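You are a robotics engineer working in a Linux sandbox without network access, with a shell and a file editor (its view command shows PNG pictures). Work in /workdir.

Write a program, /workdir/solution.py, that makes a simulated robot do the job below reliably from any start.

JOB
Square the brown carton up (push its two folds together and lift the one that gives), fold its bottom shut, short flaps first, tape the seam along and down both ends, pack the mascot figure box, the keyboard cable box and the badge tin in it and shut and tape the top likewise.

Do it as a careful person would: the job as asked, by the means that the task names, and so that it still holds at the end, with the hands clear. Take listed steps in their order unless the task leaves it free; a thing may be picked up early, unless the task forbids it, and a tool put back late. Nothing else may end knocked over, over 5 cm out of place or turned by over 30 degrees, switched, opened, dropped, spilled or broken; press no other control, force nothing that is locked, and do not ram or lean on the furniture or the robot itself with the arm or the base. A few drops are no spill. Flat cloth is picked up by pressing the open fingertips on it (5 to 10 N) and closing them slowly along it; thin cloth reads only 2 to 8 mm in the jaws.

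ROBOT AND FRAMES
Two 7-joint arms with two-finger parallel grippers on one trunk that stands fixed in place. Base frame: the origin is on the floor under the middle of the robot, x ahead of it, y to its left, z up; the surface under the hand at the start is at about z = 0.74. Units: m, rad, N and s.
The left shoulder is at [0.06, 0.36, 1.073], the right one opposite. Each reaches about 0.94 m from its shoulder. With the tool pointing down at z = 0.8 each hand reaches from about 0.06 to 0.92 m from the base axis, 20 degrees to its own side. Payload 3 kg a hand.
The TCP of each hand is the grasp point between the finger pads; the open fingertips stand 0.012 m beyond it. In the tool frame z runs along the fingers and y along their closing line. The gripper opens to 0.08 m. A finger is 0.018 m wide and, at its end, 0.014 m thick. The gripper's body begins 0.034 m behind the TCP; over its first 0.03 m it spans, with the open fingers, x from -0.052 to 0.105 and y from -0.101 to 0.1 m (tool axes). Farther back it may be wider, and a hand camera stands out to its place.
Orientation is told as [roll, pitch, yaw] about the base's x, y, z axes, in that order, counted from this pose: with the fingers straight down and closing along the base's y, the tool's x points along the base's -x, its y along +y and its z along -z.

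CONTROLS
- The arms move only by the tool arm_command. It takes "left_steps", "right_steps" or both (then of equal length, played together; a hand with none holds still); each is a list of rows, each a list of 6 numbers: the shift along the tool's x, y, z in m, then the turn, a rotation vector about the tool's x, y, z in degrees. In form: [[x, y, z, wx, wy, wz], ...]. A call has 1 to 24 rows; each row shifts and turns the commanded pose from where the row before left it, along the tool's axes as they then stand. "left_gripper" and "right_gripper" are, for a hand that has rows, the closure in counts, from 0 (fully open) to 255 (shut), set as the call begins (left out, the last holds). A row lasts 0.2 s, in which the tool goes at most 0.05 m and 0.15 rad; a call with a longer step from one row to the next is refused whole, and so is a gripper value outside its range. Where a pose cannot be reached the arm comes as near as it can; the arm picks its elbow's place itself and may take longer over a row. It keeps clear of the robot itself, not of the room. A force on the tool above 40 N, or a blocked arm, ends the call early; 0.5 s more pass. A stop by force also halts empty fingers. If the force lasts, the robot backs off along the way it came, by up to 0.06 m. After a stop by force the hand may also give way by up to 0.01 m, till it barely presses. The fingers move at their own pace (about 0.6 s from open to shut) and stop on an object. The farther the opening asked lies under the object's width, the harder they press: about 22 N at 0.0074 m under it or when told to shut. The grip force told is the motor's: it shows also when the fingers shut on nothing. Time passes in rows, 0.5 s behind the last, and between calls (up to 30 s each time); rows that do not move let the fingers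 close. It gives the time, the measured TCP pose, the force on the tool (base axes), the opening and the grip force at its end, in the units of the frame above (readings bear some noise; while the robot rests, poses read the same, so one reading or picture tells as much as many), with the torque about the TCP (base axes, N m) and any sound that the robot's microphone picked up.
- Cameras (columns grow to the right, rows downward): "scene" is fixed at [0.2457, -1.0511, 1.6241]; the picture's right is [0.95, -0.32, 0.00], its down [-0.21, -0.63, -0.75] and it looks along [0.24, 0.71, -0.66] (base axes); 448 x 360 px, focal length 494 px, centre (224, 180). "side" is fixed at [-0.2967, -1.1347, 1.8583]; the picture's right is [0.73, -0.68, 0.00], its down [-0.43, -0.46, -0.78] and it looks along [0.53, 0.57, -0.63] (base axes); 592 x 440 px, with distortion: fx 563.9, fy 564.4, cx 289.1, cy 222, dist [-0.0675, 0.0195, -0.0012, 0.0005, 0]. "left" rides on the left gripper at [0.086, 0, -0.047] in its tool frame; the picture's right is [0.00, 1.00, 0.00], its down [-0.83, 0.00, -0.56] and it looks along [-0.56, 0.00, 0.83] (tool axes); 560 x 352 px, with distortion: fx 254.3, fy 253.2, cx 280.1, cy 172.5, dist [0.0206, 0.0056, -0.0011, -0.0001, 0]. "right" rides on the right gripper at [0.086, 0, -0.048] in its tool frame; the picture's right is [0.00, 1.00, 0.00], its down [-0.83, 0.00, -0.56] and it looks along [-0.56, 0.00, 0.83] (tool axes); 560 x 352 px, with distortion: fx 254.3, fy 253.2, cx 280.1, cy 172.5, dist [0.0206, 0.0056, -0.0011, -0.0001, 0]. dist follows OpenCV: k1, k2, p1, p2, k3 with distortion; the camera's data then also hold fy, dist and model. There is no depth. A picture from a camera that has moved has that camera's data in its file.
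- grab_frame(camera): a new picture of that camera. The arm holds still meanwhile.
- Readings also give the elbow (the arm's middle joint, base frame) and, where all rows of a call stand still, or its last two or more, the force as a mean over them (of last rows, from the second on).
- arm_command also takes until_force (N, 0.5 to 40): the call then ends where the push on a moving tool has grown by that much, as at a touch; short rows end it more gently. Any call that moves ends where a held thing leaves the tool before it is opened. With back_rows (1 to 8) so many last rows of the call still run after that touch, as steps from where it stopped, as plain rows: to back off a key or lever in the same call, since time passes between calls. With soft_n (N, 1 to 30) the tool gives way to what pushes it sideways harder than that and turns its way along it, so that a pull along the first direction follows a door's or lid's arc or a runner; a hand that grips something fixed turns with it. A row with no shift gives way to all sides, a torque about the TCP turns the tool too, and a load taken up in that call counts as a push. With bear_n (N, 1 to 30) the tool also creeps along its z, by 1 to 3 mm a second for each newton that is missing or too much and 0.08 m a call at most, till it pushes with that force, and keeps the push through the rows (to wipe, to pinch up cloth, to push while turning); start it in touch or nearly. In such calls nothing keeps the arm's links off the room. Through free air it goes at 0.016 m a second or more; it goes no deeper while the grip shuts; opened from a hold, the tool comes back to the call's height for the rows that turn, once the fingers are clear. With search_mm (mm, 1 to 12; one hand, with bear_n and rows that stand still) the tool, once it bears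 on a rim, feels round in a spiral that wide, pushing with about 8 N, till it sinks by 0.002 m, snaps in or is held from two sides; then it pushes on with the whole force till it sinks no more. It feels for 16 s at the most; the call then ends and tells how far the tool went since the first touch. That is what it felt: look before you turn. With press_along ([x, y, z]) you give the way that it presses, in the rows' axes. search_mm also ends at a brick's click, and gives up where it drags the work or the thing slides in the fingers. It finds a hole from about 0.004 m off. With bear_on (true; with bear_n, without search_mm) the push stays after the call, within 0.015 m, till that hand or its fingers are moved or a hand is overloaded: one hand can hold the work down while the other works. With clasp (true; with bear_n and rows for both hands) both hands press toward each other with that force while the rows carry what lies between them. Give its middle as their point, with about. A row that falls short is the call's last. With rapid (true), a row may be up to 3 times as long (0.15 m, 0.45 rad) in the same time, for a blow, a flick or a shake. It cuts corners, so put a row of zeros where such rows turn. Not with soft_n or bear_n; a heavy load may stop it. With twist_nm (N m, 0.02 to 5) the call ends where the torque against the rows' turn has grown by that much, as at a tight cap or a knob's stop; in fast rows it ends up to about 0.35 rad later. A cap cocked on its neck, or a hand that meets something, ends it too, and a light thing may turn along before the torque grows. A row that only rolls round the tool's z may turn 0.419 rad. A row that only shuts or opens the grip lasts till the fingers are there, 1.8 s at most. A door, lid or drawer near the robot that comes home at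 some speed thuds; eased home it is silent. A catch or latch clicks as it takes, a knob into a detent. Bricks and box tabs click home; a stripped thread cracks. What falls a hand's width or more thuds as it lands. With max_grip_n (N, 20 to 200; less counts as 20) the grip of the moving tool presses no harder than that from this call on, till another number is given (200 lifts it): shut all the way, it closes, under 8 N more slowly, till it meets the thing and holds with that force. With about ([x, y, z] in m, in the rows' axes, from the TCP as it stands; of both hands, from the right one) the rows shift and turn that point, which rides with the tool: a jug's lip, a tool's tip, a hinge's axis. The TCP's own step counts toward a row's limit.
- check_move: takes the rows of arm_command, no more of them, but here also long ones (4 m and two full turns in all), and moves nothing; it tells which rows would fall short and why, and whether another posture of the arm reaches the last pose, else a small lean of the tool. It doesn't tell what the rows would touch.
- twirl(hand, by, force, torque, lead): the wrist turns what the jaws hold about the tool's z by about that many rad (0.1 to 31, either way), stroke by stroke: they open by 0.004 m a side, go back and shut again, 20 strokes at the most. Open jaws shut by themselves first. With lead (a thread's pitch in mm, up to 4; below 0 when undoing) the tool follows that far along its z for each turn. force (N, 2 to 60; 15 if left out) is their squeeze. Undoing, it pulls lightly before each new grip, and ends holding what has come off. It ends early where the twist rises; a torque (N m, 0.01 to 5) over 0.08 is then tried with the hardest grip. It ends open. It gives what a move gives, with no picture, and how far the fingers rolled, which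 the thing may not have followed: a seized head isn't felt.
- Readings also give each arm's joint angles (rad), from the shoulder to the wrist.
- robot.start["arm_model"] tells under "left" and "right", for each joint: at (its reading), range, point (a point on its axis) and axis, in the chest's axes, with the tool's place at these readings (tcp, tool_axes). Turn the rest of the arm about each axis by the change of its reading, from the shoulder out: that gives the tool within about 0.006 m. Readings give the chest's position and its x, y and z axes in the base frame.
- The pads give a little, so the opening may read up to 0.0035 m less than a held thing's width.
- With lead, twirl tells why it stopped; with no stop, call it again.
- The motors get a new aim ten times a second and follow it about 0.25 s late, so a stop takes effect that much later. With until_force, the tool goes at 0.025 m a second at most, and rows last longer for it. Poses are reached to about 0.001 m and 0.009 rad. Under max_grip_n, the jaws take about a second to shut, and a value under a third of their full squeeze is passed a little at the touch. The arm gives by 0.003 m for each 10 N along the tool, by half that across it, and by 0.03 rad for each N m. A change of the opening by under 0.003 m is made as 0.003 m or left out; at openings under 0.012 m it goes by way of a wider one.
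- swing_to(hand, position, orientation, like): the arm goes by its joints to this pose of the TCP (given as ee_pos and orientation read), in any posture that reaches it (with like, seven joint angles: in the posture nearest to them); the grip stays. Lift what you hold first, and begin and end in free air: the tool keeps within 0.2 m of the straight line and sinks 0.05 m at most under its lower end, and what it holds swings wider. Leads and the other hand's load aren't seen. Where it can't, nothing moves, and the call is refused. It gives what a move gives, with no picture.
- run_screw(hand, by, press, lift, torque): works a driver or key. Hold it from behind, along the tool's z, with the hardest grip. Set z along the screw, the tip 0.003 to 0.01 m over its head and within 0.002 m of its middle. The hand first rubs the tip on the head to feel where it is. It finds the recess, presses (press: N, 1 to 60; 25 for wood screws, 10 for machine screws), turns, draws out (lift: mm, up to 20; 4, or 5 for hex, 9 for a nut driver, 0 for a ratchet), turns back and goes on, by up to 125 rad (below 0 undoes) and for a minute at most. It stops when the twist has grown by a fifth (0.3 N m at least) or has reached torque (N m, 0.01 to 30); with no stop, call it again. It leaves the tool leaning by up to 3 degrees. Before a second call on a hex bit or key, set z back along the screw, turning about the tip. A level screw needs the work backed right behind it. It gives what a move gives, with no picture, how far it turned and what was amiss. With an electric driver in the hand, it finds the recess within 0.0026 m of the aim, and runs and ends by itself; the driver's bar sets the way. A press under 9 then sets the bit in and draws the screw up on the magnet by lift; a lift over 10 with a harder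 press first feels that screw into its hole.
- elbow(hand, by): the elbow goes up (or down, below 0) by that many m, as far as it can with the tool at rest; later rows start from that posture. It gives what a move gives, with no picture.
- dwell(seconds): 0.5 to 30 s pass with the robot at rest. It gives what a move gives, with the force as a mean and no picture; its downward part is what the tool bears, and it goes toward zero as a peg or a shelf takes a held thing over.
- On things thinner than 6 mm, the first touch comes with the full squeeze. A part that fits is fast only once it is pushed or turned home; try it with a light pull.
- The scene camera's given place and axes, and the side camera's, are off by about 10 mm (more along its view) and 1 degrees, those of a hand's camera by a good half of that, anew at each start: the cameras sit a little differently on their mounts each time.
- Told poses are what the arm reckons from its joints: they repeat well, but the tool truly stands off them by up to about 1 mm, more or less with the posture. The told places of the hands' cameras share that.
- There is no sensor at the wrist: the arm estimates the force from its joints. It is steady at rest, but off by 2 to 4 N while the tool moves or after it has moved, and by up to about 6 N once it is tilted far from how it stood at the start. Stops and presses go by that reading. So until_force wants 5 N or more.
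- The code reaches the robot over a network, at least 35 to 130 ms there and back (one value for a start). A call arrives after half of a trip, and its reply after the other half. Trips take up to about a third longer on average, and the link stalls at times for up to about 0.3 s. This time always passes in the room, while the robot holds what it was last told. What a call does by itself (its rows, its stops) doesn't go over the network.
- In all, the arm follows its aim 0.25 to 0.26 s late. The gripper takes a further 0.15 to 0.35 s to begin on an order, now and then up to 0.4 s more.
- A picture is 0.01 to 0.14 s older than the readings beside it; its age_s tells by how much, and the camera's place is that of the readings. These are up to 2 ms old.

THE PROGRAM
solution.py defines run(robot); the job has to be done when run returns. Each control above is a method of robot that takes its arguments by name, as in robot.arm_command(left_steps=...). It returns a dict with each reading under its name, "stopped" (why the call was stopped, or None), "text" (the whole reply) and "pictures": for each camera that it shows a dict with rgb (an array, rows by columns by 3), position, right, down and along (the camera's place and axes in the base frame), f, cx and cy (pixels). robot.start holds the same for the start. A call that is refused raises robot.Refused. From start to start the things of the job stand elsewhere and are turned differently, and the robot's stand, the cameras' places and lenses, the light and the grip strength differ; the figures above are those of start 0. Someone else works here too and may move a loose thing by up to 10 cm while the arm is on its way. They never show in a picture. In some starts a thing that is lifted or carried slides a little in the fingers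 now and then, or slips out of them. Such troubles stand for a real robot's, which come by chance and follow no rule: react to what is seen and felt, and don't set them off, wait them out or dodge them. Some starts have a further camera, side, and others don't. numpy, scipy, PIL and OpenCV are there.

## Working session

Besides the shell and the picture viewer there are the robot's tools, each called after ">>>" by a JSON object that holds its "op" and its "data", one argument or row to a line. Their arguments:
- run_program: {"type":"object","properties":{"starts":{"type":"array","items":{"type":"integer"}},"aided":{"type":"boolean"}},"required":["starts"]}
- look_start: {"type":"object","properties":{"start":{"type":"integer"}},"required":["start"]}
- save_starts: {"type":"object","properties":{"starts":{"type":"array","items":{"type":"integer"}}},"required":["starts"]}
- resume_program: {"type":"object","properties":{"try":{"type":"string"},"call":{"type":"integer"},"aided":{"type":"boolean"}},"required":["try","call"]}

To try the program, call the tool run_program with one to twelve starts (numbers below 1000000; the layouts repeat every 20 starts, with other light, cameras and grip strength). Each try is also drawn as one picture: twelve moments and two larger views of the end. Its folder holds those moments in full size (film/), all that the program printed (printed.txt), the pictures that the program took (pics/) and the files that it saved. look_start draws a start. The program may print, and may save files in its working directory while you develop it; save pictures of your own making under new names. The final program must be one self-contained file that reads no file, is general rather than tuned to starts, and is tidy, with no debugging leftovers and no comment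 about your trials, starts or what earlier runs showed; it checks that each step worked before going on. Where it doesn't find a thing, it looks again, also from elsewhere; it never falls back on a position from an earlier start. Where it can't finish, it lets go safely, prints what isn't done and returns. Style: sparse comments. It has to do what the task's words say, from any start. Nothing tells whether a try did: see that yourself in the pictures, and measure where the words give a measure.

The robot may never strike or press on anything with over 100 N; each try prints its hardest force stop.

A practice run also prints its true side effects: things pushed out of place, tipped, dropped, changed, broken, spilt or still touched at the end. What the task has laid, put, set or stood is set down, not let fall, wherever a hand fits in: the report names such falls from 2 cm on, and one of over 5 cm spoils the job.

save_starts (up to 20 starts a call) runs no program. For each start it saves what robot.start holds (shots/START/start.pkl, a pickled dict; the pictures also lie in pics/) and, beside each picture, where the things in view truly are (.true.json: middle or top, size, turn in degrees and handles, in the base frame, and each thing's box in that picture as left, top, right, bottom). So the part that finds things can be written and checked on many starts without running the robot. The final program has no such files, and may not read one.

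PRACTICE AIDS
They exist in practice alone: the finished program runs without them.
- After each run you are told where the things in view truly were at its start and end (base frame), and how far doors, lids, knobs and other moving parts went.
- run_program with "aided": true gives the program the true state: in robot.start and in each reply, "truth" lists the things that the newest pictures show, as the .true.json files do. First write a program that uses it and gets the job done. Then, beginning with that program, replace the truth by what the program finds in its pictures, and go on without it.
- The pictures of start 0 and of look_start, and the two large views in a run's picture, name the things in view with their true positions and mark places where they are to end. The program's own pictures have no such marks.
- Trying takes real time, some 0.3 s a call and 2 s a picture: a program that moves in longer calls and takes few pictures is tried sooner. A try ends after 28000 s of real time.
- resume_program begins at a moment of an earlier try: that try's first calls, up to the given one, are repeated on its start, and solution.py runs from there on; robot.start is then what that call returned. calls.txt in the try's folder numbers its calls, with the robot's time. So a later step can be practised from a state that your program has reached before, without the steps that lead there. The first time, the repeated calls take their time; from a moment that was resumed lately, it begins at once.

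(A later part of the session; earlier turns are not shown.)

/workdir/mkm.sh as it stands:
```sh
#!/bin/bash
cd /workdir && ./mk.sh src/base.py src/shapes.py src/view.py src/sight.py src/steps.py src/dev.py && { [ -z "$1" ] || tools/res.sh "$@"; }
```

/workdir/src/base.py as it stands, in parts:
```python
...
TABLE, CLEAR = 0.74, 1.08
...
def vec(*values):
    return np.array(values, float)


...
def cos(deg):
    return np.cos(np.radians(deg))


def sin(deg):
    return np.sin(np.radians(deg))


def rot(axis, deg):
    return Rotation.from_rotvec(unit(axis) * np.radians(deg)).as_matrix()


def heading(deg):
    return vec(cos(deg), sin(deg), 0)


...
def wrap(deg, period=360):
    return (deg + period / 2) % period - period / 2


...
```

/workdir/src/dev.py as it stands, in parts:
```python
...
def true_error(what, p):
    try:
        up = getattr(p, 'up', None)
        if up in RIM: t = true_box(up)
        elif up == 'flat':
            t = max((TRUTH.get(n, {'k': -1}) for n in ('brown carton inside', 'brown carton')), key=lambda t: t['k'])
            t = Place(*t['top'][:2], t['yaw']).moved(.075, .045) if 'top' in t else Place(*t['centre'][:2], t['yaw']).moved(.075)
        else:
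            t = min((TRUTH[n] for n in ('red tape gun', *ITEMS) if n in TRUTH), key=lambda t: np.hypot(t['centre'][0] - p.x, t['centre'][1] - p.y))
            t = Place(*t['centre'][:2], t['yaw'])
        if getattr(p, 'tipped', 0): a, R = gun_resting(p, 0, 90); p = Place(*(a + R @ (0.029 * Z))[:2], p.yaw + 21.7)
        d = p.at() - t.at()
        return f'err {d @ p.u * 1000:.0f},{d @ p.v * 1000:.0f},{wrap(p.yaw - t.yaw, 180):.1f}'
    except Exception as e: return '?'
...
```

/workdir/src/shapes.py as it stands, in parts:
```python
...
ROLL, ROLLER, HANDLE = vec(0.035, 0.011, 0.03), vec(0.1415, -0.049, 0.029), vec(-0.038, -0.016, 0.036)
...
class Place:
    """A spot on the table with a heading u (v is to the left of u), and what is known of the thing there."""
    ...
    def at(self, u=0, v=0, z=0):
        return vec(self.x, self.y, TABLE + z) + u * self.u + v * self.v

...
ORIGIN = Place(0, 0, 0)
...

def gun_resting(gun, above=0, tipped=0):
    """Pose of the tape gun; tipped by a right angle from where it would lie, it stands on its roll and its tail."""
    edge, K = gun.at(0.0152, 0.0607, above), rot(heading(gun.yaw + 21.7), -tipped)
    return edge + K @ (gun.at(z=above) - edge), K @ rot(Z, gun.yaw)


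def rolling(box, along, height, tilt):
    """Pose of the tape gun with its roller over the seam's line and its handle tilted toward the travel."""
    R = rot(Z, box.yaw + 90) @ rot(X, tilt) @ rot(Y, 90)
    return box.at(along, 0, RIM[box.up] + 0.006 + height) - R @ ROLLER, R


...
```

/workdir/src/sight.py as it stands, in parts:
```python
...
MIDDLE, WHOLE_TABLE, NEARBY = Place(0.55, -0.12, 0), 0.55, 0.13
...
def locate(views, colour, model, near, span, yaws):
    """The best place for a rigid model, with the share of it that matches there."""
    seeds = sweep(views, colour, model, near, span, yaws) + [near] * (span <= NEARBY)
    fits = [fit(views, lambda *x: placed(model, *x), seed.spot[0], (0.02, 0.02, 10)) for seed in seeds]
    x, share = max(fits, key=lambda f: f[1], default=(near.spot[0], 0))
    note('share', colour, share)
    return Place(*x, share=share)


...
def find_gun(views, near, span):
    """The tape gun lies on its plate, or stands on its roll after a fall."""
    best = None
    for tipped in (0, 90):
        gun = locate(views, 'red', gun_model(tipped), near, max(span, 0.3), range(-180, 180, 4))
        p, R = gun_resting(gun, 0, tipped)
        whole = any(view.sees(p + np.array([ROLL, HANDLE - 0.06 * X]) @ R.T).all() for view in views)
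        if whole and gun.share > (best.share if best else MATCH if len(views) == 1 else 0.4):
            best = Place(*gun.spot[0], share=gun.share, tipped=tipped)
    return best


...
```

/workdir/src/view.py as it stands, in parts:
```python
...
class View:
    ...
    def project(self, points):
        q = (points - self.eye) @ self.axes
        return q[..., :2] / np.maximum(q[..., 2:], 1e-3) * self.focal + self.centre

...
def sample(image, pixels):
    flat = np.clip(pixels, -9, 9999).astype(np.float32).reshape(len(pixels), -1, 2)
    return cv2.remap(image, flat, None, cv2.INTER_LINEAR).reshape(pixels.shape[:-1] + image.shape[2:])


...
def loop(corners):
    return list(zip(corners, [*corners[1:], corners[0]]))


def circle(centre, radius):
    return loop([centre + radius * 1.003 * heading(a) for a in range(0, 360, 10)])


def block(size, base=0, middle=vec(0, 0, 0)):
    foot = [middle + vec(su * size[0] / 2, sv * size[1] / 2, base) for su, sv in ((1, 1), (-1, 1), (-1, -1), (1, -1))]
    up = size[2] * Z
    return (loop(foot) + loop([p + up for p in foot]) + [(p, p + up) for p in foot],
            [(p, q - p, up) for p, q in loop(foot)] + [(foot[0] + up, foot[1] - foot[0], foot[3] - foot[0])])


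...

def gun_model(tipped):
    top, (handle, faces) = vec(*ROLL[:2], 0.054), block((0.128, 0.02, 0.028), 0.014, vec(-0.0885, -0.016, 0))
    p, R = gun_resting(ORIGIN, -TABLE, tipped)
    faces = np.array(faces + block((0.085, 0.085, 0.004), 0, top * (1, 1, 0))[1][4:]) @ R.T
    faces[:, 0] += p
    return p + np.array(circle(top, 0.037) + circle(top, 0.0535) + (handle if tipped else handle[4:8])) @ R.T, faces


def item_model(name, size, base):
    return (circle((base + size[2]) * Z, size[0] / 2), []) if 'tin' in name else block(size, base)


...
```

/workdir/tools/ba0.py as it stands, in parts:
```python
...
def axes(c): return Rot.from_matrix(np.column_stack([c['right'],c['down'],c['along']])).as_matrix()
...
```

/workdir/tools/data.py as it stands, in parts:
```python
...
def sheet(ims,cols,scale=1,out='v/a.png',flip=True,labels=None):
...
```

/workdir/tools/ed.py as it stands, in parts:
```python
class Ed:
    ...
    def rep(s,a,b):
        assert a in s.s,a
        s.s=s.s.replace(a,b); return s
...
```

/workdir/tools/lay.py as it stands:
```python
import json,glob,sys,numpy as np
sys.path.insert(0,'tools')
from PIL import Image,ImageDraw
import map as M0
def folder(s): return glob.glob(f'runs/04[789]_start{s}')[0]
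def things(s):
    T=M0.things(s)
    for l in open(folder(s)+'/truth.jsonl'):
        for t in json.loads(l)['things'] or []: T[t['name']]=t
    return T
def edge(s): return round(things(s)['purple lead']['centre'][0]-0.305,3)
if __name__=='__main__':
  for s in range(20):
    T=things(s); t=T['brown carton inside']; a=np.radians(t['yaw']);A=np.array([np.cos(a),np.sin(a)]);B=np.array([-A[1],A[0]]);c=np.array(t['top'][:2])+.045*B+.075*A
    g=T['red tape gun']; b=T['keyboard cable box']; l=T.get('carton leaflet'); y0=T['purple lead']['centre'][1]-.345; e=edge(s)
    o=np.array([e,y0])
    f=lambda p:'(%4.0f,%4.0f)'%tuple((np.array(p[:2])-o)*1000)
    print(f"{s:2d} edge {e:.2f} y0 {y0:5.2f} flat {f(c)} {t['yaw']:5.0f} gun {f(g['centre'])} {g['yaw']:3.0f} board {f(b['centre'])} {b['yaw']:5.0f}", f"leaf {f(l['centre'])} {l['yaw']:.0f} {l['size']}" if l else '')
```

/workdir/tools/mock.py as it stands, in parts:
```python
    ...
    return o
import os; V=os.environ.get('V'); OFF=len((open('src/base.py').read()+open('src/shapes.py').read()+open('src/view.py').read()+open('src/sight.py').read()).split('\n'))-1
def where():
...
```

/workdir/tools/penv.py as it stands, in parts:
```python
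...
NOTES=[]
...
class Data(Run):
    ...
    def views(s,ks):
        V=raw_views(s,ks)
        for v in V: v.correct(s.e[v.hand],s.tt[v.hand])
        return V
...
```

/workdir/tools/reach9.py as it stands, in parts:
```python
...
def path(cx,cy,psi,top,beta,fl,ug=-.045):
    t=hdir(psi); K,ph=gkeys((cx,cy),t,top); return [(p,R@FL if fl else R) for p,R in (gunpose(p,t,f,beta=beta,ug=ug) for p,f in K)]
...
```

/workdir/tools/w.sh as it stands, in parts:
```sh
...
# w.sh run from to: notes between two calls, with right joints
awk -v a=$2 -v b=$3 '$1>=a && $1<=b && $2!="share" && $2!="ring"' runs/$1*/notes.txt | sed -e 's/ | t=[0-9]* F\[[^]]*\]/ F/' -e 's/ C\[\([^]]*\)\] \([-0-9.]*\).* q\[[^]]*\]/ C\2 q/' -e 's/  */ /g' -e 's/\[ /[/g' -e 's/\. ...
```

```bash
cd /workdir; for s in 20 21 22 24 26 27 28 30 32 33 35 36; do echo "== $s"; grep -E "DROPPED|fetch|SPOT tape|STOP" runs/078_start$s/notes.txt | sed -e 's/ | t=.*//' -e 's/  */ /g' -e 's/SPOT tape gun/S/' -e 's/; the comm.*//' -e 's/(the readings.*//' -e 's/ true//' | awk '{k=$0; sub(/^[0-9]+ /,"",k)} /DROPPED/{d=1} d{ if ($3=="None" && last=="None") next; if (/err -?[0-3],-?[0-3],/ && / 0$/ && prev !~ /fetch|DROP/) {last=$3; prev=$0; next}; last=$3; prev=$0; print}' | cut -c1-95 | head -14; done
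```

```text
== 20
179 DROPPED [ 551.7 -579.4 967.9] 0.000
185 S None ? [0.478, -0.662, 0.767] 102.000 176
188 S (0.543,-0.667,81) err -20,18,0.9 90 0.663 [0.478, -0.662, 0.767] 102.000 176
192 S None ? [0.478, -0.662, 0.767] 102.000 176
239 S (0.543,-0.667,81) err -19,18,1.0 90 0.649 [0.478, -0.662, 0.767] 102.000 176
243 S None ? [0.478, -0.662, 0.767] 102.000 176
290 S (0.543,-0.668,81) err -20,18,0.8 90 0.689 [0.478, -0.662, 0.767] 102.000 176
294 S None ? [0.478, -0.662, 0.767] 102.000 176
341 S (0.543,-0.668,81) err -20,18,0.8 90 0.693 [0.478, -0.662, 0.767] 102.000 176
345 S None ? [0.478, -0.662, 0.767] 102.000 176
392 S (0.542,-0.667,81) err -19,18,0.8 90 0.662 [0.478, -0.662, 0.767] 102.000 176
396 S None ? [0.478, -0.662, 0.767] 102.000 176
== 21
142 DROPPED [ 686.4 -384.8 1102.8] 0.000
149 S None ? [0.733, -0.443, 0.796] 123.000 90
173 S (0.798,-0.389,106) err 4,-4,4.2 90 0.755 [0.733, -0.443, 0.796] 123.000 90
177 S (0.799,-0.399,101) err 1,0,-0.1 90 0.635 [0.733, -0.443, 0.796] 123.000 90
183 fetch 90 0.054
187 fetched [-0. -0.7 60. ]
188 STOP stopped in row 5 (right hand): the force on the tool passed its limit at 46 N 
196 S None ? [0.567, -0.345, 0.789] 30.000 90
220 S (0.608,-0.410,9) err 1,3,1.2 90 0.679 [0.567, -0.345, 0.789] 30.000 90
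230 S None ? [0.567, -0.345, 0.789] 30.000 90
233 S (0.606,-0.408,9) err 1,5,1.1 90 0.630 [0.567, -0.345, 0.789] 30.000 90
243 S None ? [0.567, -0.345, 0.789] 30.000 90
267 S (0.604,-0.413,7) err 1,3,-1.6 90 0.704 [0.567, -0.345, 0.789] 30.000 90
277 S None ? [0.567, -0.345, 0.789] 30.000 90
== 22
166 DROPPED [ 651.6 -392.7 1125.8] 0.000
170 S None ? [0.671, -0.435, 0.789] 135.000 90
194 S (0.728,-0.382,112) err -2,2,-0.9 90 0.733 [0.671, -0.435, 0.789] 135.000 90
201 fetch 90 0.054
206 fetched [ 0. -0. 0.5]
213 S (0.440,-0.427,25) err 2,-0,-0.3 0 0.889 [0.438, -0.427, 0.769] 25.000 0
220 fetch 0 0.022
224 fetched [ 0.6 -0.8 -0.4]
230 S (0.435,-0.410,17) err 1,-1,0.4 0 0.892 [0.434, -0.409, 0.769] 17.000 0
287 DROPPED [ 462.1 -469.6 938.7] 0.000
294 S (0.499,-0.545,60) err 2,-2,1.6 0 0.836 [0.497, -0.546, 0.77] 58.000 2
298 S (0.498,-0.545,59) err 2,-0,1.5 0 0.864 [0.497, -0.546, 0.77] 58.000 2
305 fetch 0 0.022
310 fetched [ 0.7 -0.3 -1.7]
== 24
153 DROPPED [ 642.1 -371.4 1125.5] 0.000
158 S None ? [0.63, -0.425, 0.789] 111.000 90
182 S (0.707,-0.401,87) err -3,-1,-2.0 90 0.815 [0.63, -0.425, 0.789] 111.000 90
189 fetch 90 0.054
194 fetched [ 0.4 -0.2 0.5]
201 S (0.437,-0.468,13) err 3,-1,-0.5 0 0.889 [0.433, -0.468, 0.769] 14.000 0
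208 fetch 0 0.022
212 fetched [ 1.1 -0.1 -0.2]
218 S (0.434,-0.448,7) err 2,-1,0.2 0 0.890 [0.431, -0.447, 0.769] 7.000 0
249 DROPPED [ 511.9 -482.6 1008.3] 0.000
256 S (0.515,-0.612,38) err 4,0,4.2 0 0.659 [0.512, -0.615, 0.773] 34.000 9
260 S (0.515,-0.613,35) err 3,0,1.4 0 0.755 [0.512, -0.615, 0.773] 34.000 9
267 fetch 0 0.023
272 fetched [ 0.9 0.2 -4.6]
== 26
142 DROPPED [ 682. -437.8 967.5] 0.029
157 S (0.711,-0.506,6) err -0,-0,-0.5 0 0.890 [0.711, -0.506, 0.769] 7.000 0
168 fetch 0 0.022
174 fetched [ 1.3 -0.5 0. ]
180 S (0.610,-0.520,9) err -0,-0,-0.3 0 0.909 [0.61, -0.52, 0.769] 9.000 0
228 DROPPED [ 640.7 -503.7 1074.6] 0.023
239 S (0.681,-0.510,7) err 0,0,-0.2 0 0.892 [0.681, -0.51, 0.769] 7.000 0
250 fetch 0 0.022
255 fetched [0.5 0.1 0.3]
261 S (0.609,-0.520,9) err 0,1,-0.1 0 0.904 [0.609, -0.521, 0.769] 9.000 0
319 DROPPED [ 626.8 -526.4 1032.2] 0.000
326 S (0.673,-0.651,3) err 0,3,-0.2 90 0.866 [0.64, -0.581, 0.789] 25.000 90
330 S None ? [0.64, -0.581, 0.789] 25.000 90
372 S (0.671,-0.652,2) err 0,2,-1.4 90 0.721 [0.64, -0.581, 0.789] 25.000 90
== 27
167 DROPPED [ 611.6 -536.1 1082.1] 0.023
179 S (0.630,-0.509,17) err 3,-2,-0.2 0 0.870 [0.627, -0.508, 0.769] 17.000 0
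190 fetch 0 0.022
195 fetched [1.1 0.5 0.1]
201 S (0.529,-0.543,18) err 2,-3,-0.2 0 0.895 [0.526, -0.541, 0.769] 18.000 0
246 DROPPED [ 586.5 -365.3 1130.6] 0.026
259 S (0.654,-0.517,14) err 3,-2,-0.2 0 0.900 [0.651, -0.515, 0.769] 14.000 0
270 fetch 0 0.022
275 fetched [ 0.4 -0.4 -0.3]
281 S (0.529,-0.544,18) err 2,-2,0.0 0 0.889 [0.526, -0.542, 0.769] 18.000 0
301 STOP None ['left hand out of reach, approached as far as the arm canrow 4 (row 4: the arm i
== 28
150 DROPPED [ 523. -235.2 1100.5] 0.025
163 S (0.550,-0.504,-2) err -1,-2,-0.2 0 0.910 [0.551, -0.502, 0.769] -2.000 0
170 fetch 0 0.022
174 fetched [-0.1 -0.5 0. ]
180 S (0.515,-0.496,-0) err -0,-1,0.5 0 0.911 [0.515, -0.495, 0.769] -1.000 0
244 DROPPED [ 642.6 -407.9 997.2] 0.023
245 STOP stopped in row 2 (right hand): the held thing left the tool
252 S (0.754,-0.393,103) err 3,1,0.4 90 0.877 [0.69, -0.44, 0.789] 124.000 90
256 S (0.757,-0.396,102) err -0,-0,-0.7 90 0.778 [0.69, -0.44, 0.789] 124.000 90
263 fetch 90 0.054
265 STOP stopped (right hand): the held thing left the tool
272 S (0.576,-0.688,-65) err 196,-6,0.0 0 0.610 [0.498, -0.508, 0.767] 115.000 176
276 S None ? [0.498, -0.508, 0.767] 115.000 176
341 S (0.576,-0.687,-64) err 195,-7,0.5 0 0.612 [0.498, -0.508, 0.767] 115.000 176
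== 30
142 DROPPED [ 647.9 -351.8 1051.3] 0.000
149 S None ? [0.615, -0.392, 0.769] 122.000 180
== 32
142 DROPPED [ 628.3 -404.1 1078.9] 0.000
149 S None ? [0.633, -0.396, 1.038] 122.000 90
183 S None ? [0.688, -0.397, 0.769] 114.000 0
207 S None ? [0.688, -0.397, 0.769] 114.000 0
235 S None ? [0.688, -0.397, 0.769] 114.000 0
260 S None ? [0.688, -0.397, 0.769] 114.000 0
274 S None ? [0.688, -0.397, 0.769] 114.000 0
284 fetch 0 0.022
289 fetched [ 0.9 -0.5 1.2]
295 S (0.429,-0.531,8) err -1,-2,-0.0 0 0.907 [0.429, -0.529, 0.769] 8.000 0
322 DROPPED [ 479.9 -549.2 982.8] 0.000
329 S None ? [0.545, -0.669, 0.775] 52.000 7
332 S (0.538,-0.685,56) err -17,-3,3.7 0 0.606 [0.545, -0.669, 0.775] 52.000 7
336 S (0.544,-0.667,52) err 1,2,0.4 0 0.767 [0.545, -0.669, 0.775] 52.000 7
== 33
166 DROPPED [ 623.6 -412.1 1114.8] 0.000
170 S None ? [0.744, -0.466, 0.777] 80.000 7
215 S (0.744,-0.461,79) err 5,1,-0.8 0 0.796 [0.744, -0.466, 0.777] 80.000 7
221 fetch 0 0.022
226 fetched [ 0.3 -0.5 -3.1]
232 S (0.550,-0.425,8) err 2,-0,0.5 0 0.894 [0.548, -0.425, 0.769] 8.000 0
301 DROPPED [ 530.6 -231.7 1133.3] 0.026
314 S (0.646,-0.417,6) err 3,-0,0.5 0 0.878 [0.643, -0.417, 0.77] 6.000 2
318 S (0.645,-0.417,7) err 2,-0,0.6 0 0.886 [0.643, -0.417, 0.77] 6.000 2
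325 fetch 0 0.022
330 fetched [ 0.9 -0.1 -1.3]
336 S (0.551,-0.425,9) err 2,-0,-0.2 0 0.893 [0.549, -0.425, 0.769] 9.000 0
== 35
217 DROPPED [ 641.1 -438.7 1076.4] 0.000
224 S None ? [0.543, -0.547, 0.771] 146.000 177
== 36
166 DROPPED [ 590.1 -349.3 1092.2] 0.000
170 S None ? [0.621, -0.386, 0.793] 97.000 90
194 S (0.699,-0.380,74) err -2,2,-1.5 90 0.693 [0.621, -0.386, 0.793] 97.000 90
201 fetch 90 0.054
206 fetched [-0.1 -0.2 0.6]
213 S (0.492,-0.379,29) err -0,-2,-0.3 0 0.905 [0.491, -0.377, 0.769] 29.000 0
220 fetch 0 0.022
225 fetched [ 0.6 0.5 -0.1]
231 S (0.485,-0.363,15) err -0,-2,-0.6 0 0.893 [0.485, -0.361, 0.769] 16.000 0
291 DROPPED [ 631.3 -293.4 1024.1] 0.000
298 S None ? [0.672, -0.349, 0.79] 122.000 90
322 S (0.741,-0.312,98) err -3,1,-1.9 90 0.733 [0.672, -0.349, 0.79] 122.000 90
329 fetch 90 0.054
334 fetched [0.7 0.2 0.7]
```

```bash
cd /workdir; cat > /tmp/a.py <<'E'
exec(open('tools/penv.py').read())
ims=[];L=[]
for s,k in ((21,196),(21,230),(26,330),(32,183),(22,170),(30,149),(35,224),(20,185),(28,272)):
    D=Data(f'078_start{s}'); v=D.views([k])[0]; ims.append(v.rgb); L.append(f'{s} {k}')
    for n in NOTES[:0]: pass
    NOTES.clear(); c=D.truth[k]['red tape gun']['centre']; find_gun([v],Place(*c[:2],0),NEARBY); print(s,k,[round(n[2],2) for n in NOTES])
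sheet(ims,3,.85,labels=L,flip=False)
E
python3 /tmp/a.py
```

```text
21 196 [np.float64(0.33), np.float64(0.56)]
21 230 [np.float64(0.3), np.float64(0.58)]
26 330 [np.float64(0.29), np.float64(0.59)]
32 183 [np.float64(0.81), np.float64(0.56)]Traceback (most recent call last):
  File "/tmp/a.py", line 6, in <module>
    NOTES.clear(); c=D.truth[k]['red tape gun']['centre']; find_gun([v],Place(*c[:2],0),NEARBY); print(s,k,[round(n[2],2) for n in NOTES])
                     ~~~~~~~~~~^^^^^^^^^^^^^^^^
KeyError: 'red tape gun'
```

View /workdir/v/a.png

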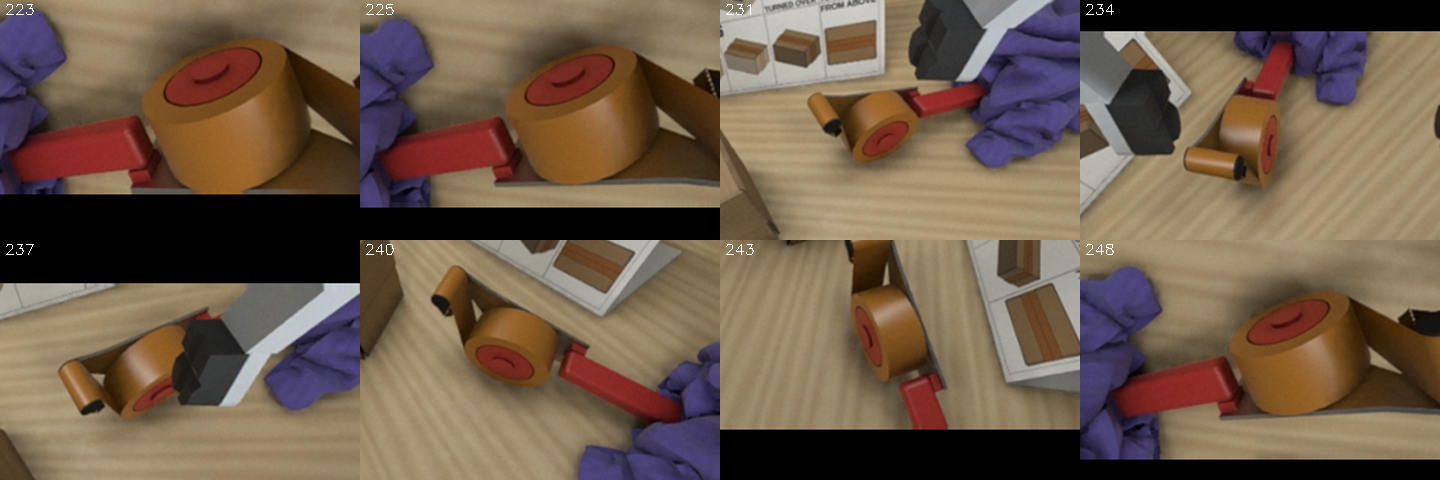

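```bash
cd /workdir; cat > /tmp/a.py <<'E'
exec(open('tools/penv.py').read())
ims=[];L=[]
for s,k in ((21,196),(21,230),(26,330),(32,183),(22,170),(30,149),(35,224),(20,188),(28,276)):
    D=Data(f'078_start{s}'); v=D.views([k])[0]; ims.append(v.rgb); L.append(f'{s} {k}')
sheet(ims,3,.85,labels=L,flip=False)
E
python3 /tmp/a.py
```

```text
(no output)
```

View /workdir/v/a.png

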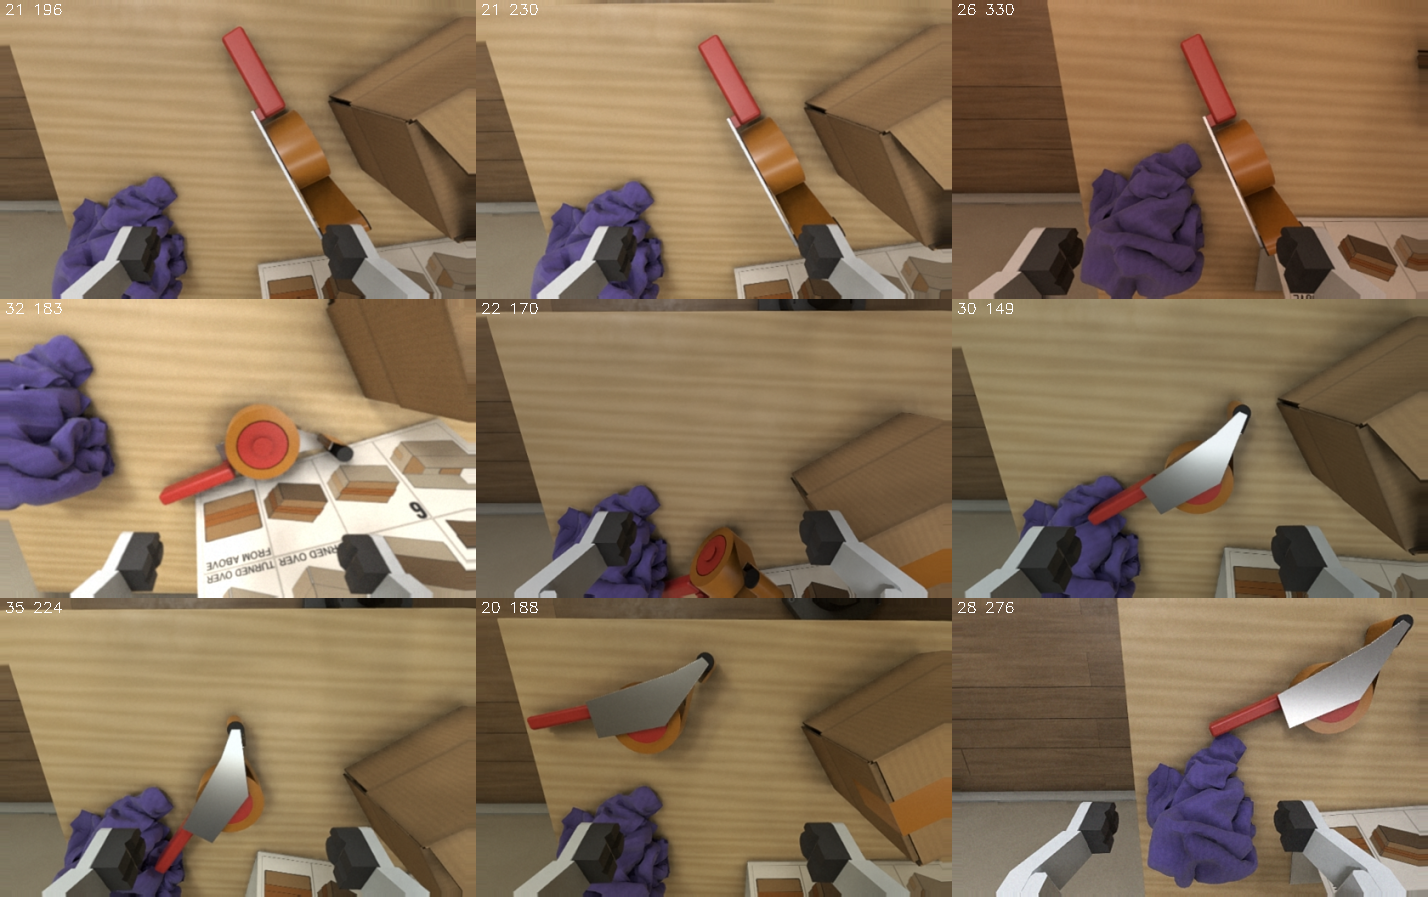

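```bash
cd /workdir; cat > /tmp/a.py <<'E'
exec(open('tools/penv.py').read())
ims=[]
for s,k in ((30,149),(35,224),(28,276)):
    D=Data(f'078_start{s}'); v=D.views([k])[0]; t=D.truth[k]['red tape gun']; g=Place(*t['centre'][:2],t['yaw']); print(t)
    xs,ys=np.meshgrid(np.arange(-.17,.17,.0005),np.arange(.08,-.08,-.0005))
    P=g.at(z=.056)+xs[...,None]*g.u-ys[...,None]*g.v; im=sample(v.rgb,v.project(P)).copy()
    for x in np.arange(-.16,.17,.02): 
        for y in np.arange(-.06,.07,.02): cv2.circle(im,(int((x+.17)/.0005),int((.08-y)/.0005)),3 if abs(x)+abs(y)<1e-6 else 1,(0,255,255),-1)
    ims.append(im)
sheet(ims,2,1,flip=False)
D=Data('078_start32'); v=D.views([183])[0]
for near in (Place(.43,-.527,0),Place(.69,-.4,0)):
    g=locate([v],'red',gun_model(0),near,.3,range(-180,180,4)); print(g.spot,g.share)
E
python3 /tmp/a.py; awk '$1>=149 && $1<=190' runs/078_start32/notes.txt | cut -c1-80 | head -12
```

```text
{'name': 'red tape gun', 'centre': [0.615, -0.392, 0.769], 'size': [0.307, 0.125, 0.058], 'yaw': 122.0, 'tilt': 180, 'foot_top_z': [0.74, 0.798], 'handles': [[0.649, -0.481, 0.769]]}
{'name': 'red tape gun', 'centre': [0.543, -0.547, 0.771], 'size': [0.307, 0.125, 0.058], 'yaw': 146.0, 'tilt': 177, 'foot_top_z': [0.734, 0.809], 'handles': [[0.61, -0.614, 0.776]]}
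149 share red 0.697 | t=235 F[1. 0. 3.][ 0. -0.  1.] C[0.417, -0.195, 0.866] -57
149 share red 0.622 | t=235 F[1. 0. 3.][ 0. -0.  1.] C[0.417, -0.195, 0.866] -57
149 SPOT tape gun None ?   true [0.633, -0.396, 1.038] 122.000 90 | t=235 F[1. 0
152 share red 0.583 | t=238 F[1. 0. 2.][1. 0. 3.] C[0.417, -0.195, 0.866] -57.0 
152 share red 0.739 | t=238 F[1. 0. 2.][1. 0. 3.] C[0.417, -0.195, 0.866] -57.0 
152 SPOT tape gun None ?   true [0.633, -0.396, 1.038] 122.000 90 | t=238 F[1. 0
170 share red 0.818 | t=253 F[ 0. -0.  1.][ 0. -0.  1.] C[0.417, -0.195, 0.866] 
170 share red 0.484 | t=253 F[ 0. -0.  1.][ 0. -0.  1.] C[0.417, -0.195, 0.866] 
173 share red 0.868 | t=260 F[ 1. -0.  1.][0. 0. 1.] C[0.417, -0.195, 0.866] -57
173 share red 0.504 | t=260 F[ 1. -0.  1.][0. 0. 1.] C[0.417, -0.195, 0.866] -57
173 SPOT tape gun (0.687,-0.396,114) err 1,0,-0.0 0 0.868 true [0.688, -0.397, 0
183 share red 0.540 | t=276 F[2. 2. 0.][2. 1. 1.] C[0.417, -0.195, 0.866] -57.0 Traceback (most recent call last):
  File "/tmp/a.py", line 4, in <module>
    D=Data(f'078_start{s}'); v=D.views([k])[0]; t=D.truth[k]['red tape gun']; g=Place(*t['centre'][:2],t['yaw']); print(t)
                                                  ~~~~~~~~~~^^^^^^^^^^^^^^^^
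KeyError: 'red tape gun'
```

View /workdir/v/a.png

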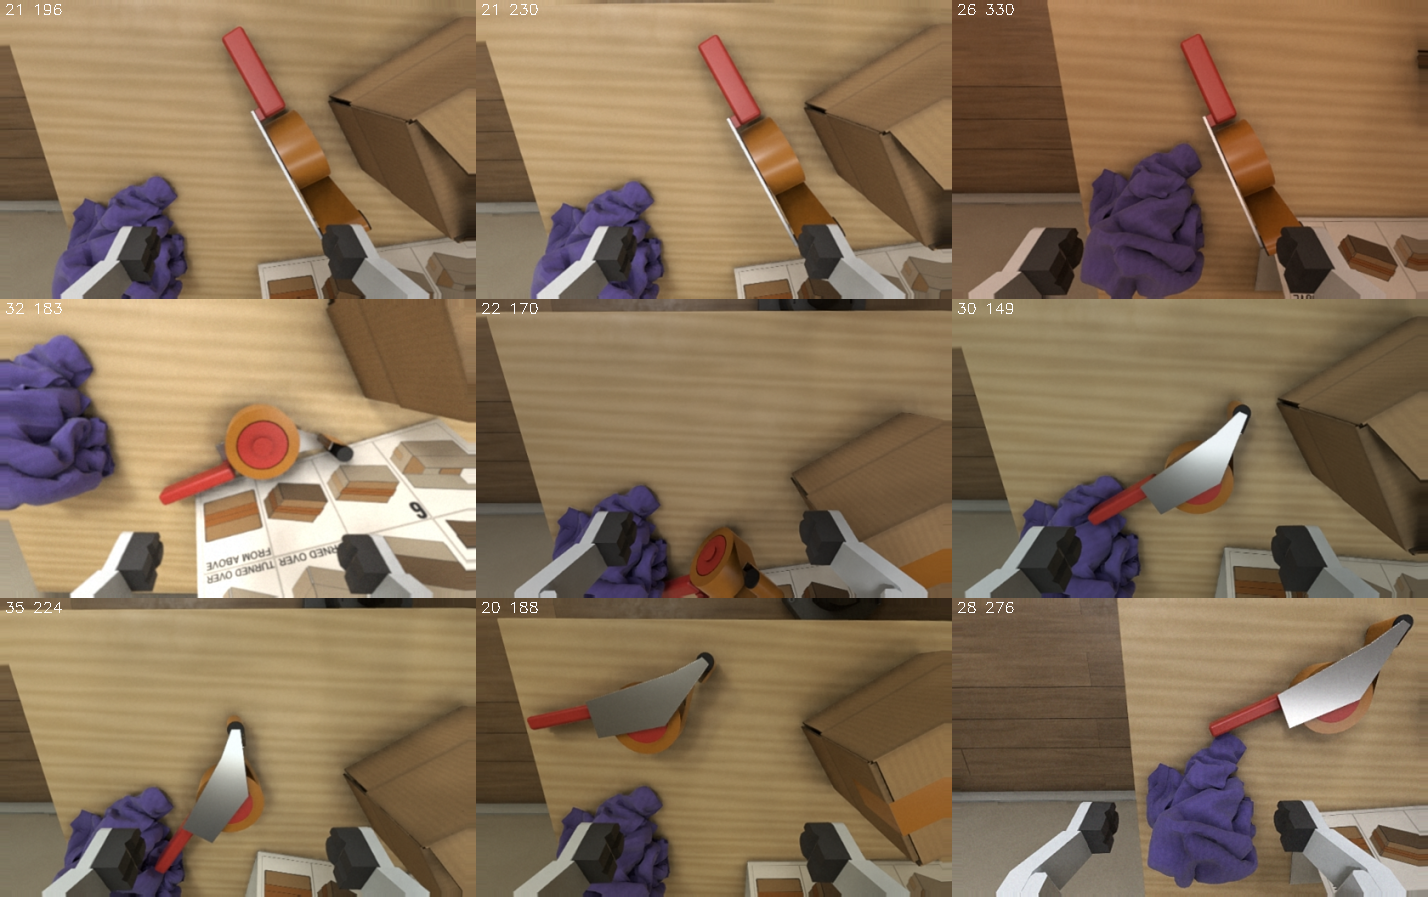

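```bash
cd /workdir; cat > /tmp/a.py <<'E'
exec(open('tools/penv.py').read())
ims=[]
for s,k in ((30,149),(35,224)):
    D=Data(f'078_start{s}'); v=D.views([k])[0]; t=D.truth[k]['red tape gun']; g=Place(*t['centre'][:2],t['yaw'])
    xs,ys=np.meshgrid(np.arange(-.17,.17,.0005),np.arange(.08,-.08,-.0005))
    P=g.at(z=.058)+xs[...,None]*g.u-ys[...,None]*g.v; im=sample(v.rgb,v.project(P)).copy()
    for x in np.arange(-.16,.17,.02): 
        for y in np.arange(-.06,.07,.02): cv2.circle(im,(int((x+.17)/.0005),int((.08-y)/.0005)),3 if abs(x)+abs(y)<1e-6 else 1,(0,255,255),-1)
    ims.append(im)
sheet(ims,2,1,flip=False)
E
python3 /tmp/a.py && echo ok
```

```text
ok
```

View /workdir/v/a.png

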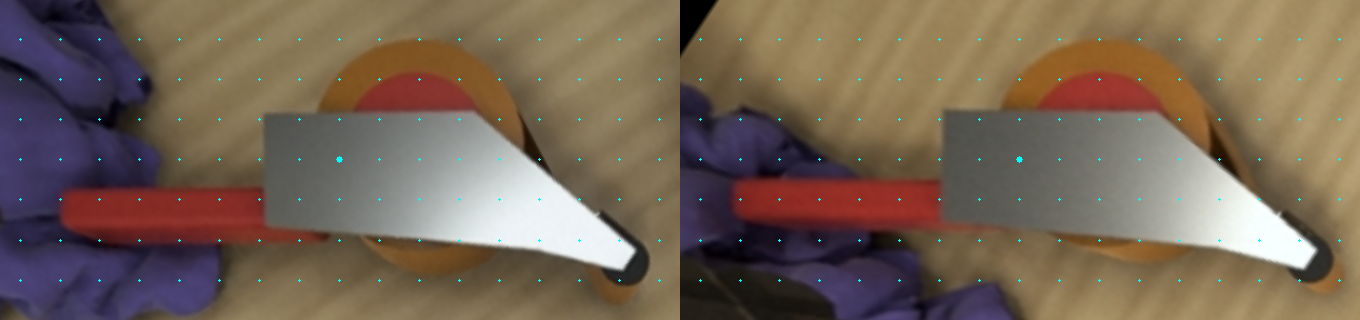

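```bash
cd /workdir; cat > /tmp/e.py <<'E'
import sys; sys.path.insert(0,'tools')
from ed import Ed
with Ed('src/shapes.py') as e:
    e.block('def gun_resting','\n\ndef rolling','''def gun_resting(gun, above=0, tipped=0):
    """Pose of the tape gun: on its plate, standing on its roll and its tail (tipped by 90) or on its hub (180)."""
    R = rot(heading(gun.yaw + 21.7), -tipped) @ rot(Z, gun.yaw)
    return gun.at(z=above + 0.0508 * sin(tipped) + 0.029 * abs(cos(tipped))) - 0.029 * R[:, 2], R
''')
with Ed('src/view.py') as e:
    e.block('def gun_model','\n\ndef item_model','''def gun_model(tipped):
    front, back = ([line for radius in (0.037, 0.0535) for line in circle(vec(*ROLL[:2], z), radius)[part]]
                   for z, part in ((0.054, slice(36)), (0.005, slice(2, 16))))
    handle, faces = block((0.128, 0.02, 0.028), 0.014, vec(-0.0885, -0.016, 0))
    plate = loop([vec(x, y, 1) / 1000 for x, y in ((-37.5, 23.5), (68, 24), (148, -45), (142, -55), (100, -45), (-37.5, -33))])
    lines = {0: front + handle[4:8], 90: front + handle + plate[3:5], 180: back + plate + handle[:3]}[tipped]
    p, R = gun_resting(ORIGIN, -TABLE, tipped)
    faces = np.array(faces + block((0.088, 0.088, 0.044), 0.007, ROLL * (1, 1, 0))[1]) @ R.T
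    faces[:, 0] += p
    return p + np.array(lines) @ R.T, faces
''')
with Ed('src/sight.py') as e:
    e.rep("[near] * (span <= NEARBY)","[near] * (span < WHOLE_TABLE)")
    e.rep('''    """The tape gun lies on its plate, or stands on its roll after a fall."""
    best = None
    for tipped in (0, 90):''','''    best = None
    for tipped in (0, 90, 180):''')
with Ed('src/dev.py') as e:
    e.rep("a, R = gun_resting(p, 0, 90); p = Place(*(a + R @ (0.029 * Z))[:2], p.yaw + 21.7)","p = Place(p.x, p.y, p.yaw + 21.7 * p.tipped / 90)")
E
python3 /tmp/e.py; cat > tools/evgun.py <<'E'
exec(open('tools/penv.py').read())
import re
for s in map(int,sys.argv[1:]):
    D=Data(f'078_start{s}'); seen=set(); prev=None
    for l in open(D.d+'/notes.txt'):
        m=re.match(r'(\d+) SPOT tape gun .*true (\[.*?\]) (\S+) (\d+)',l)
        if not m: continue
        k,c,yaw,tilt=int(m[1]),eval(m[2]),float(m[3]),int(m[4]); v=D.views([k])[0]
        a=v.eye+v.axes[:,2]*(TABLE-v.eye[2])/v.axes[2,2]; key=(tuple(c),round(a[0]/.03),round(a[1]/.03))
        if key in seen or (tilt==0 and abs(yaw-8)<12 and len(seen)>1): continue
        seen.add(key); NOTES.clear(); t=time.time(); f=find_gun([v],Place(*a[:2],8),NEARBY)
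        e=f and f'{f.tipped} {(f.x-c[0])*1e3:.0f},{(f.y-c[1])*1e3:.0f},{wrap(f.yaw+21.7*f.tipped/90-yaw):.0f}'
        print(s,k,f'off{np.hypot(*(a-c)[:2]):.2f} yaw{yaw:.0f} tilt{tilt}',' '.join(f'{n[2]:.2f}' for n in NOTES),e)
E
export OMP_NUM_THREADS=1; (python3 tools/evgun.py 20 21 22 24 26 28 > /tmp/a & python3 tools/evgun.py 30 32 33 35 36 > /tmp/b; wait); cat /tmp/a /tmp/b
```

```text
20 153 off0.00 yaw10 tilt0 0.88 0.43 0.53 0 2,-1,0
20 185 off0.15 yaw102 tilt176 0.47 0.64 0.46 90 -13,-18,1
20 192 off0.06 yaw102 tilt176 0.36 0.59 0.80 180 -2,-1,-1
20 213 off0.77 yaw102 tilt176 0.45 0.46 0.54 None
21 127 off0.01 yaw13 tilt0 0.90 0.40 0.47 0 -0,1,0
21 149 off0.13 yaw123 tilt90 0.54 0.53 0.64 None
21 173 off0.15 yaw123 tilt90 0.51 0.72 0.52 90 1,5,4
21 177 off0.08 yaw123 tilt90 0.48 0.59 0.55 None
21 196 off0.08 yaw30 tilt90 0.31 0.53 0.39 None
21 349 off0.02 yaw22 tilt0 0.89 0.42 0.46 0 -0,1,0
21 403 off0.12 yaw152 tilt90 0.58 0.80 0.56 90 -1,2,-0
21 407 off0.08 yaw152 tilt90 0.44 0.58 0.44 None
21 496 off0.08 yaw152 tilt90 0.38 0.61 0.41 None
22 140 off0.01 yaw18 tilt0 0.89 0.41 0.51 0 1,-0,0
22 170 off0.23 yaw135 tilt90 0.59 0.52 0.62 180 53,-61,-174
22 194 off0.08 yaw135 tilt90 0.50 0.76 0.38 90 -0,-2,-1
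22 213 off0.02 yaw25 tilt0 0.89 0.43 0.48 0 2,0,-0
22 294 off0.15 yaw58 tilt2 0.84 0.76 0.50 0 2,1,2
22 298 off0.00 yaw58 tilt2 0.86 0.41 0.43 0 1,1,1
22 369 off0.23 yaw31 tilt16 0.59 0.43 0.53 None
22 393 off0.02 yaw31 tilt16 0.68 0.43 0.35 0 4,3,2
24 140 off0.01 yaw5 tilt0 0.88 0.32 0.57 0 3,-0,-0
24 158 off0.20 yaw111 tilt90 0.74 0.68 0.68 None
24 182 off0.09 yaw111 tilt90 0.38 0.82 0.51 90 2,-2,-2
24 256 off0.18 yaw34 tilt9 0.66 0.51 0.61 0 3,3,4
24 260 off0.01 yaw34 tilt9 0.75 0.35 0.41 0 3,2,1
26 127 off0.02 yaw8 tilt0 0.89 0.46 0.53 0 -0,0,-0
26 157 off0.10 yaw7 tilt0 0.89 0.57 0.60 0 -0,-0,-1
26 326 off0.07 yaw25 tilt90 0.51 0.88 0.51 90 -1,2,-0
26 330 off0.07 yaw25 tilt90 0.33 0.52 0.40 None
26 391 off0.02 yaw20 tilt0 0.91 0.47 0.51 0 -0,0,-0
28 127 off0.00 yaw0 tilt0 0.91 0.67 0.54 0 -0,-1,-0
28 163 off0.04 yaw-2 tilt0 0.91 0.67 0.57 0 -1,-2,-0
28 252 off0.18 yaw124 tilt90 0.72 0.65 0.63 0 27,17,-28
28 256 off0.08 yaw124 tilt90 0.52 0.65 0.61 90 -4,2,0
28 272 off0.02 yaw115 tilt176 0.60 0.55 0.79 180 -3,-3,-0
28 276 off0.20 yaw115 tilt176 0.47 0.49 0.82 180 -4,-2,-0
28 297 off0.04 yaw115 tilt176 0.53 0.56 0.80 180 -3,-3,-0
30 127 off0.01 yaw10 tilt0 0.88 0.40 0.49 0 1,0,-0
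30 149 off0.06 yaw122 tilt180 0.53 0.62 0.57 None
30 173 off0.21 yaw122 tilt180 0.44 0.50 0.68 180 -2,0,-2
30 241 off0.19 yaw122 tilt180 0.53 0.52 0.86 180 -2,2,-0
32 127 off0.01 yaw8 tilt0 0.91 0.42 0.50 0 -1,-2,-0
32 149 off0.25 yaw122 tilt90 0.70 0.71 0.67 None
32 173 off0.01 yaw114 tilt0 0.87 0.49 0.35 0 -1,1,-0
32 183 off0.01 yaw114 tilt0 0.81 0.54 0.42 None
32 329 off0.18 yaw52 tilt7 0.56 0.56 0.63 None
32 336 off0.03 yaw52 tilt7 0.77 0.41 0.45 0 -1,2,0
32 407 off0.13 yaw60 tilt4 0.82 0.50 0.54 0 1,-0,1
32 411 off0.01 yaw60 tilt4 0.87 0.45 0.41 0 1,-0,0
33 140 off0.00 yaw9 tilt0 0.89 0.38 0.53 0 1,1,-0
33 170 off0.20 yaw80 tilt7 0.52 0.67 0.50 None
33 194 off0.16 yaw80 tilt7 0.47 0.61 0.62 None
33 215 off0.00 yaw80 tilt7 0.74 0.50 0.41 0 0,5,0
33 314 off0.09 yaw6 tilt2 0.87 0.47 0.45 0 3,0,0
33 318 off0.00 yaw6 tilt2 0.89 0.41 0.48 0 2,0,1
35 202 off0.02 yaw-1 tilt0 0.90 0.43 0.52 0 0,-0,0
35 224 off0.11 yaw146 tilt177 0.58 0.64 0.58 None
35 248 off0.20 yaw146 tilt177 0.54 0.49 0.67 180 -2,-1,-1
35 405 off0.20 yaw146 tilt177 0.47 0.47 0.72 180 -1,-1,-1
36 140 off0.00 yaw15 tilt0 0.90 0.38 0.51 0 0,-2,0
36 170 off0.14 yaw97 tilt90 0.73 0.66 0.59 None
36 194 off0.08 yaw97 tilt90 0.44 0.60 0.48 90 -2,-12,-1
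36 213 off0.02 yaw29 tilt0 0.91 0.42 0.47 0 1,-2,-0
36 298 off0.19 yaw122 tilt90 0.71 0.78 0.74 None
36 322 off0.08 yaw122 tilt90 0.43 0.71 0.50 90 0,-3,-2
36 341 off0.02 yaw26 tilt0 0.90 0.38 0.51 0 1,-1,-0
```

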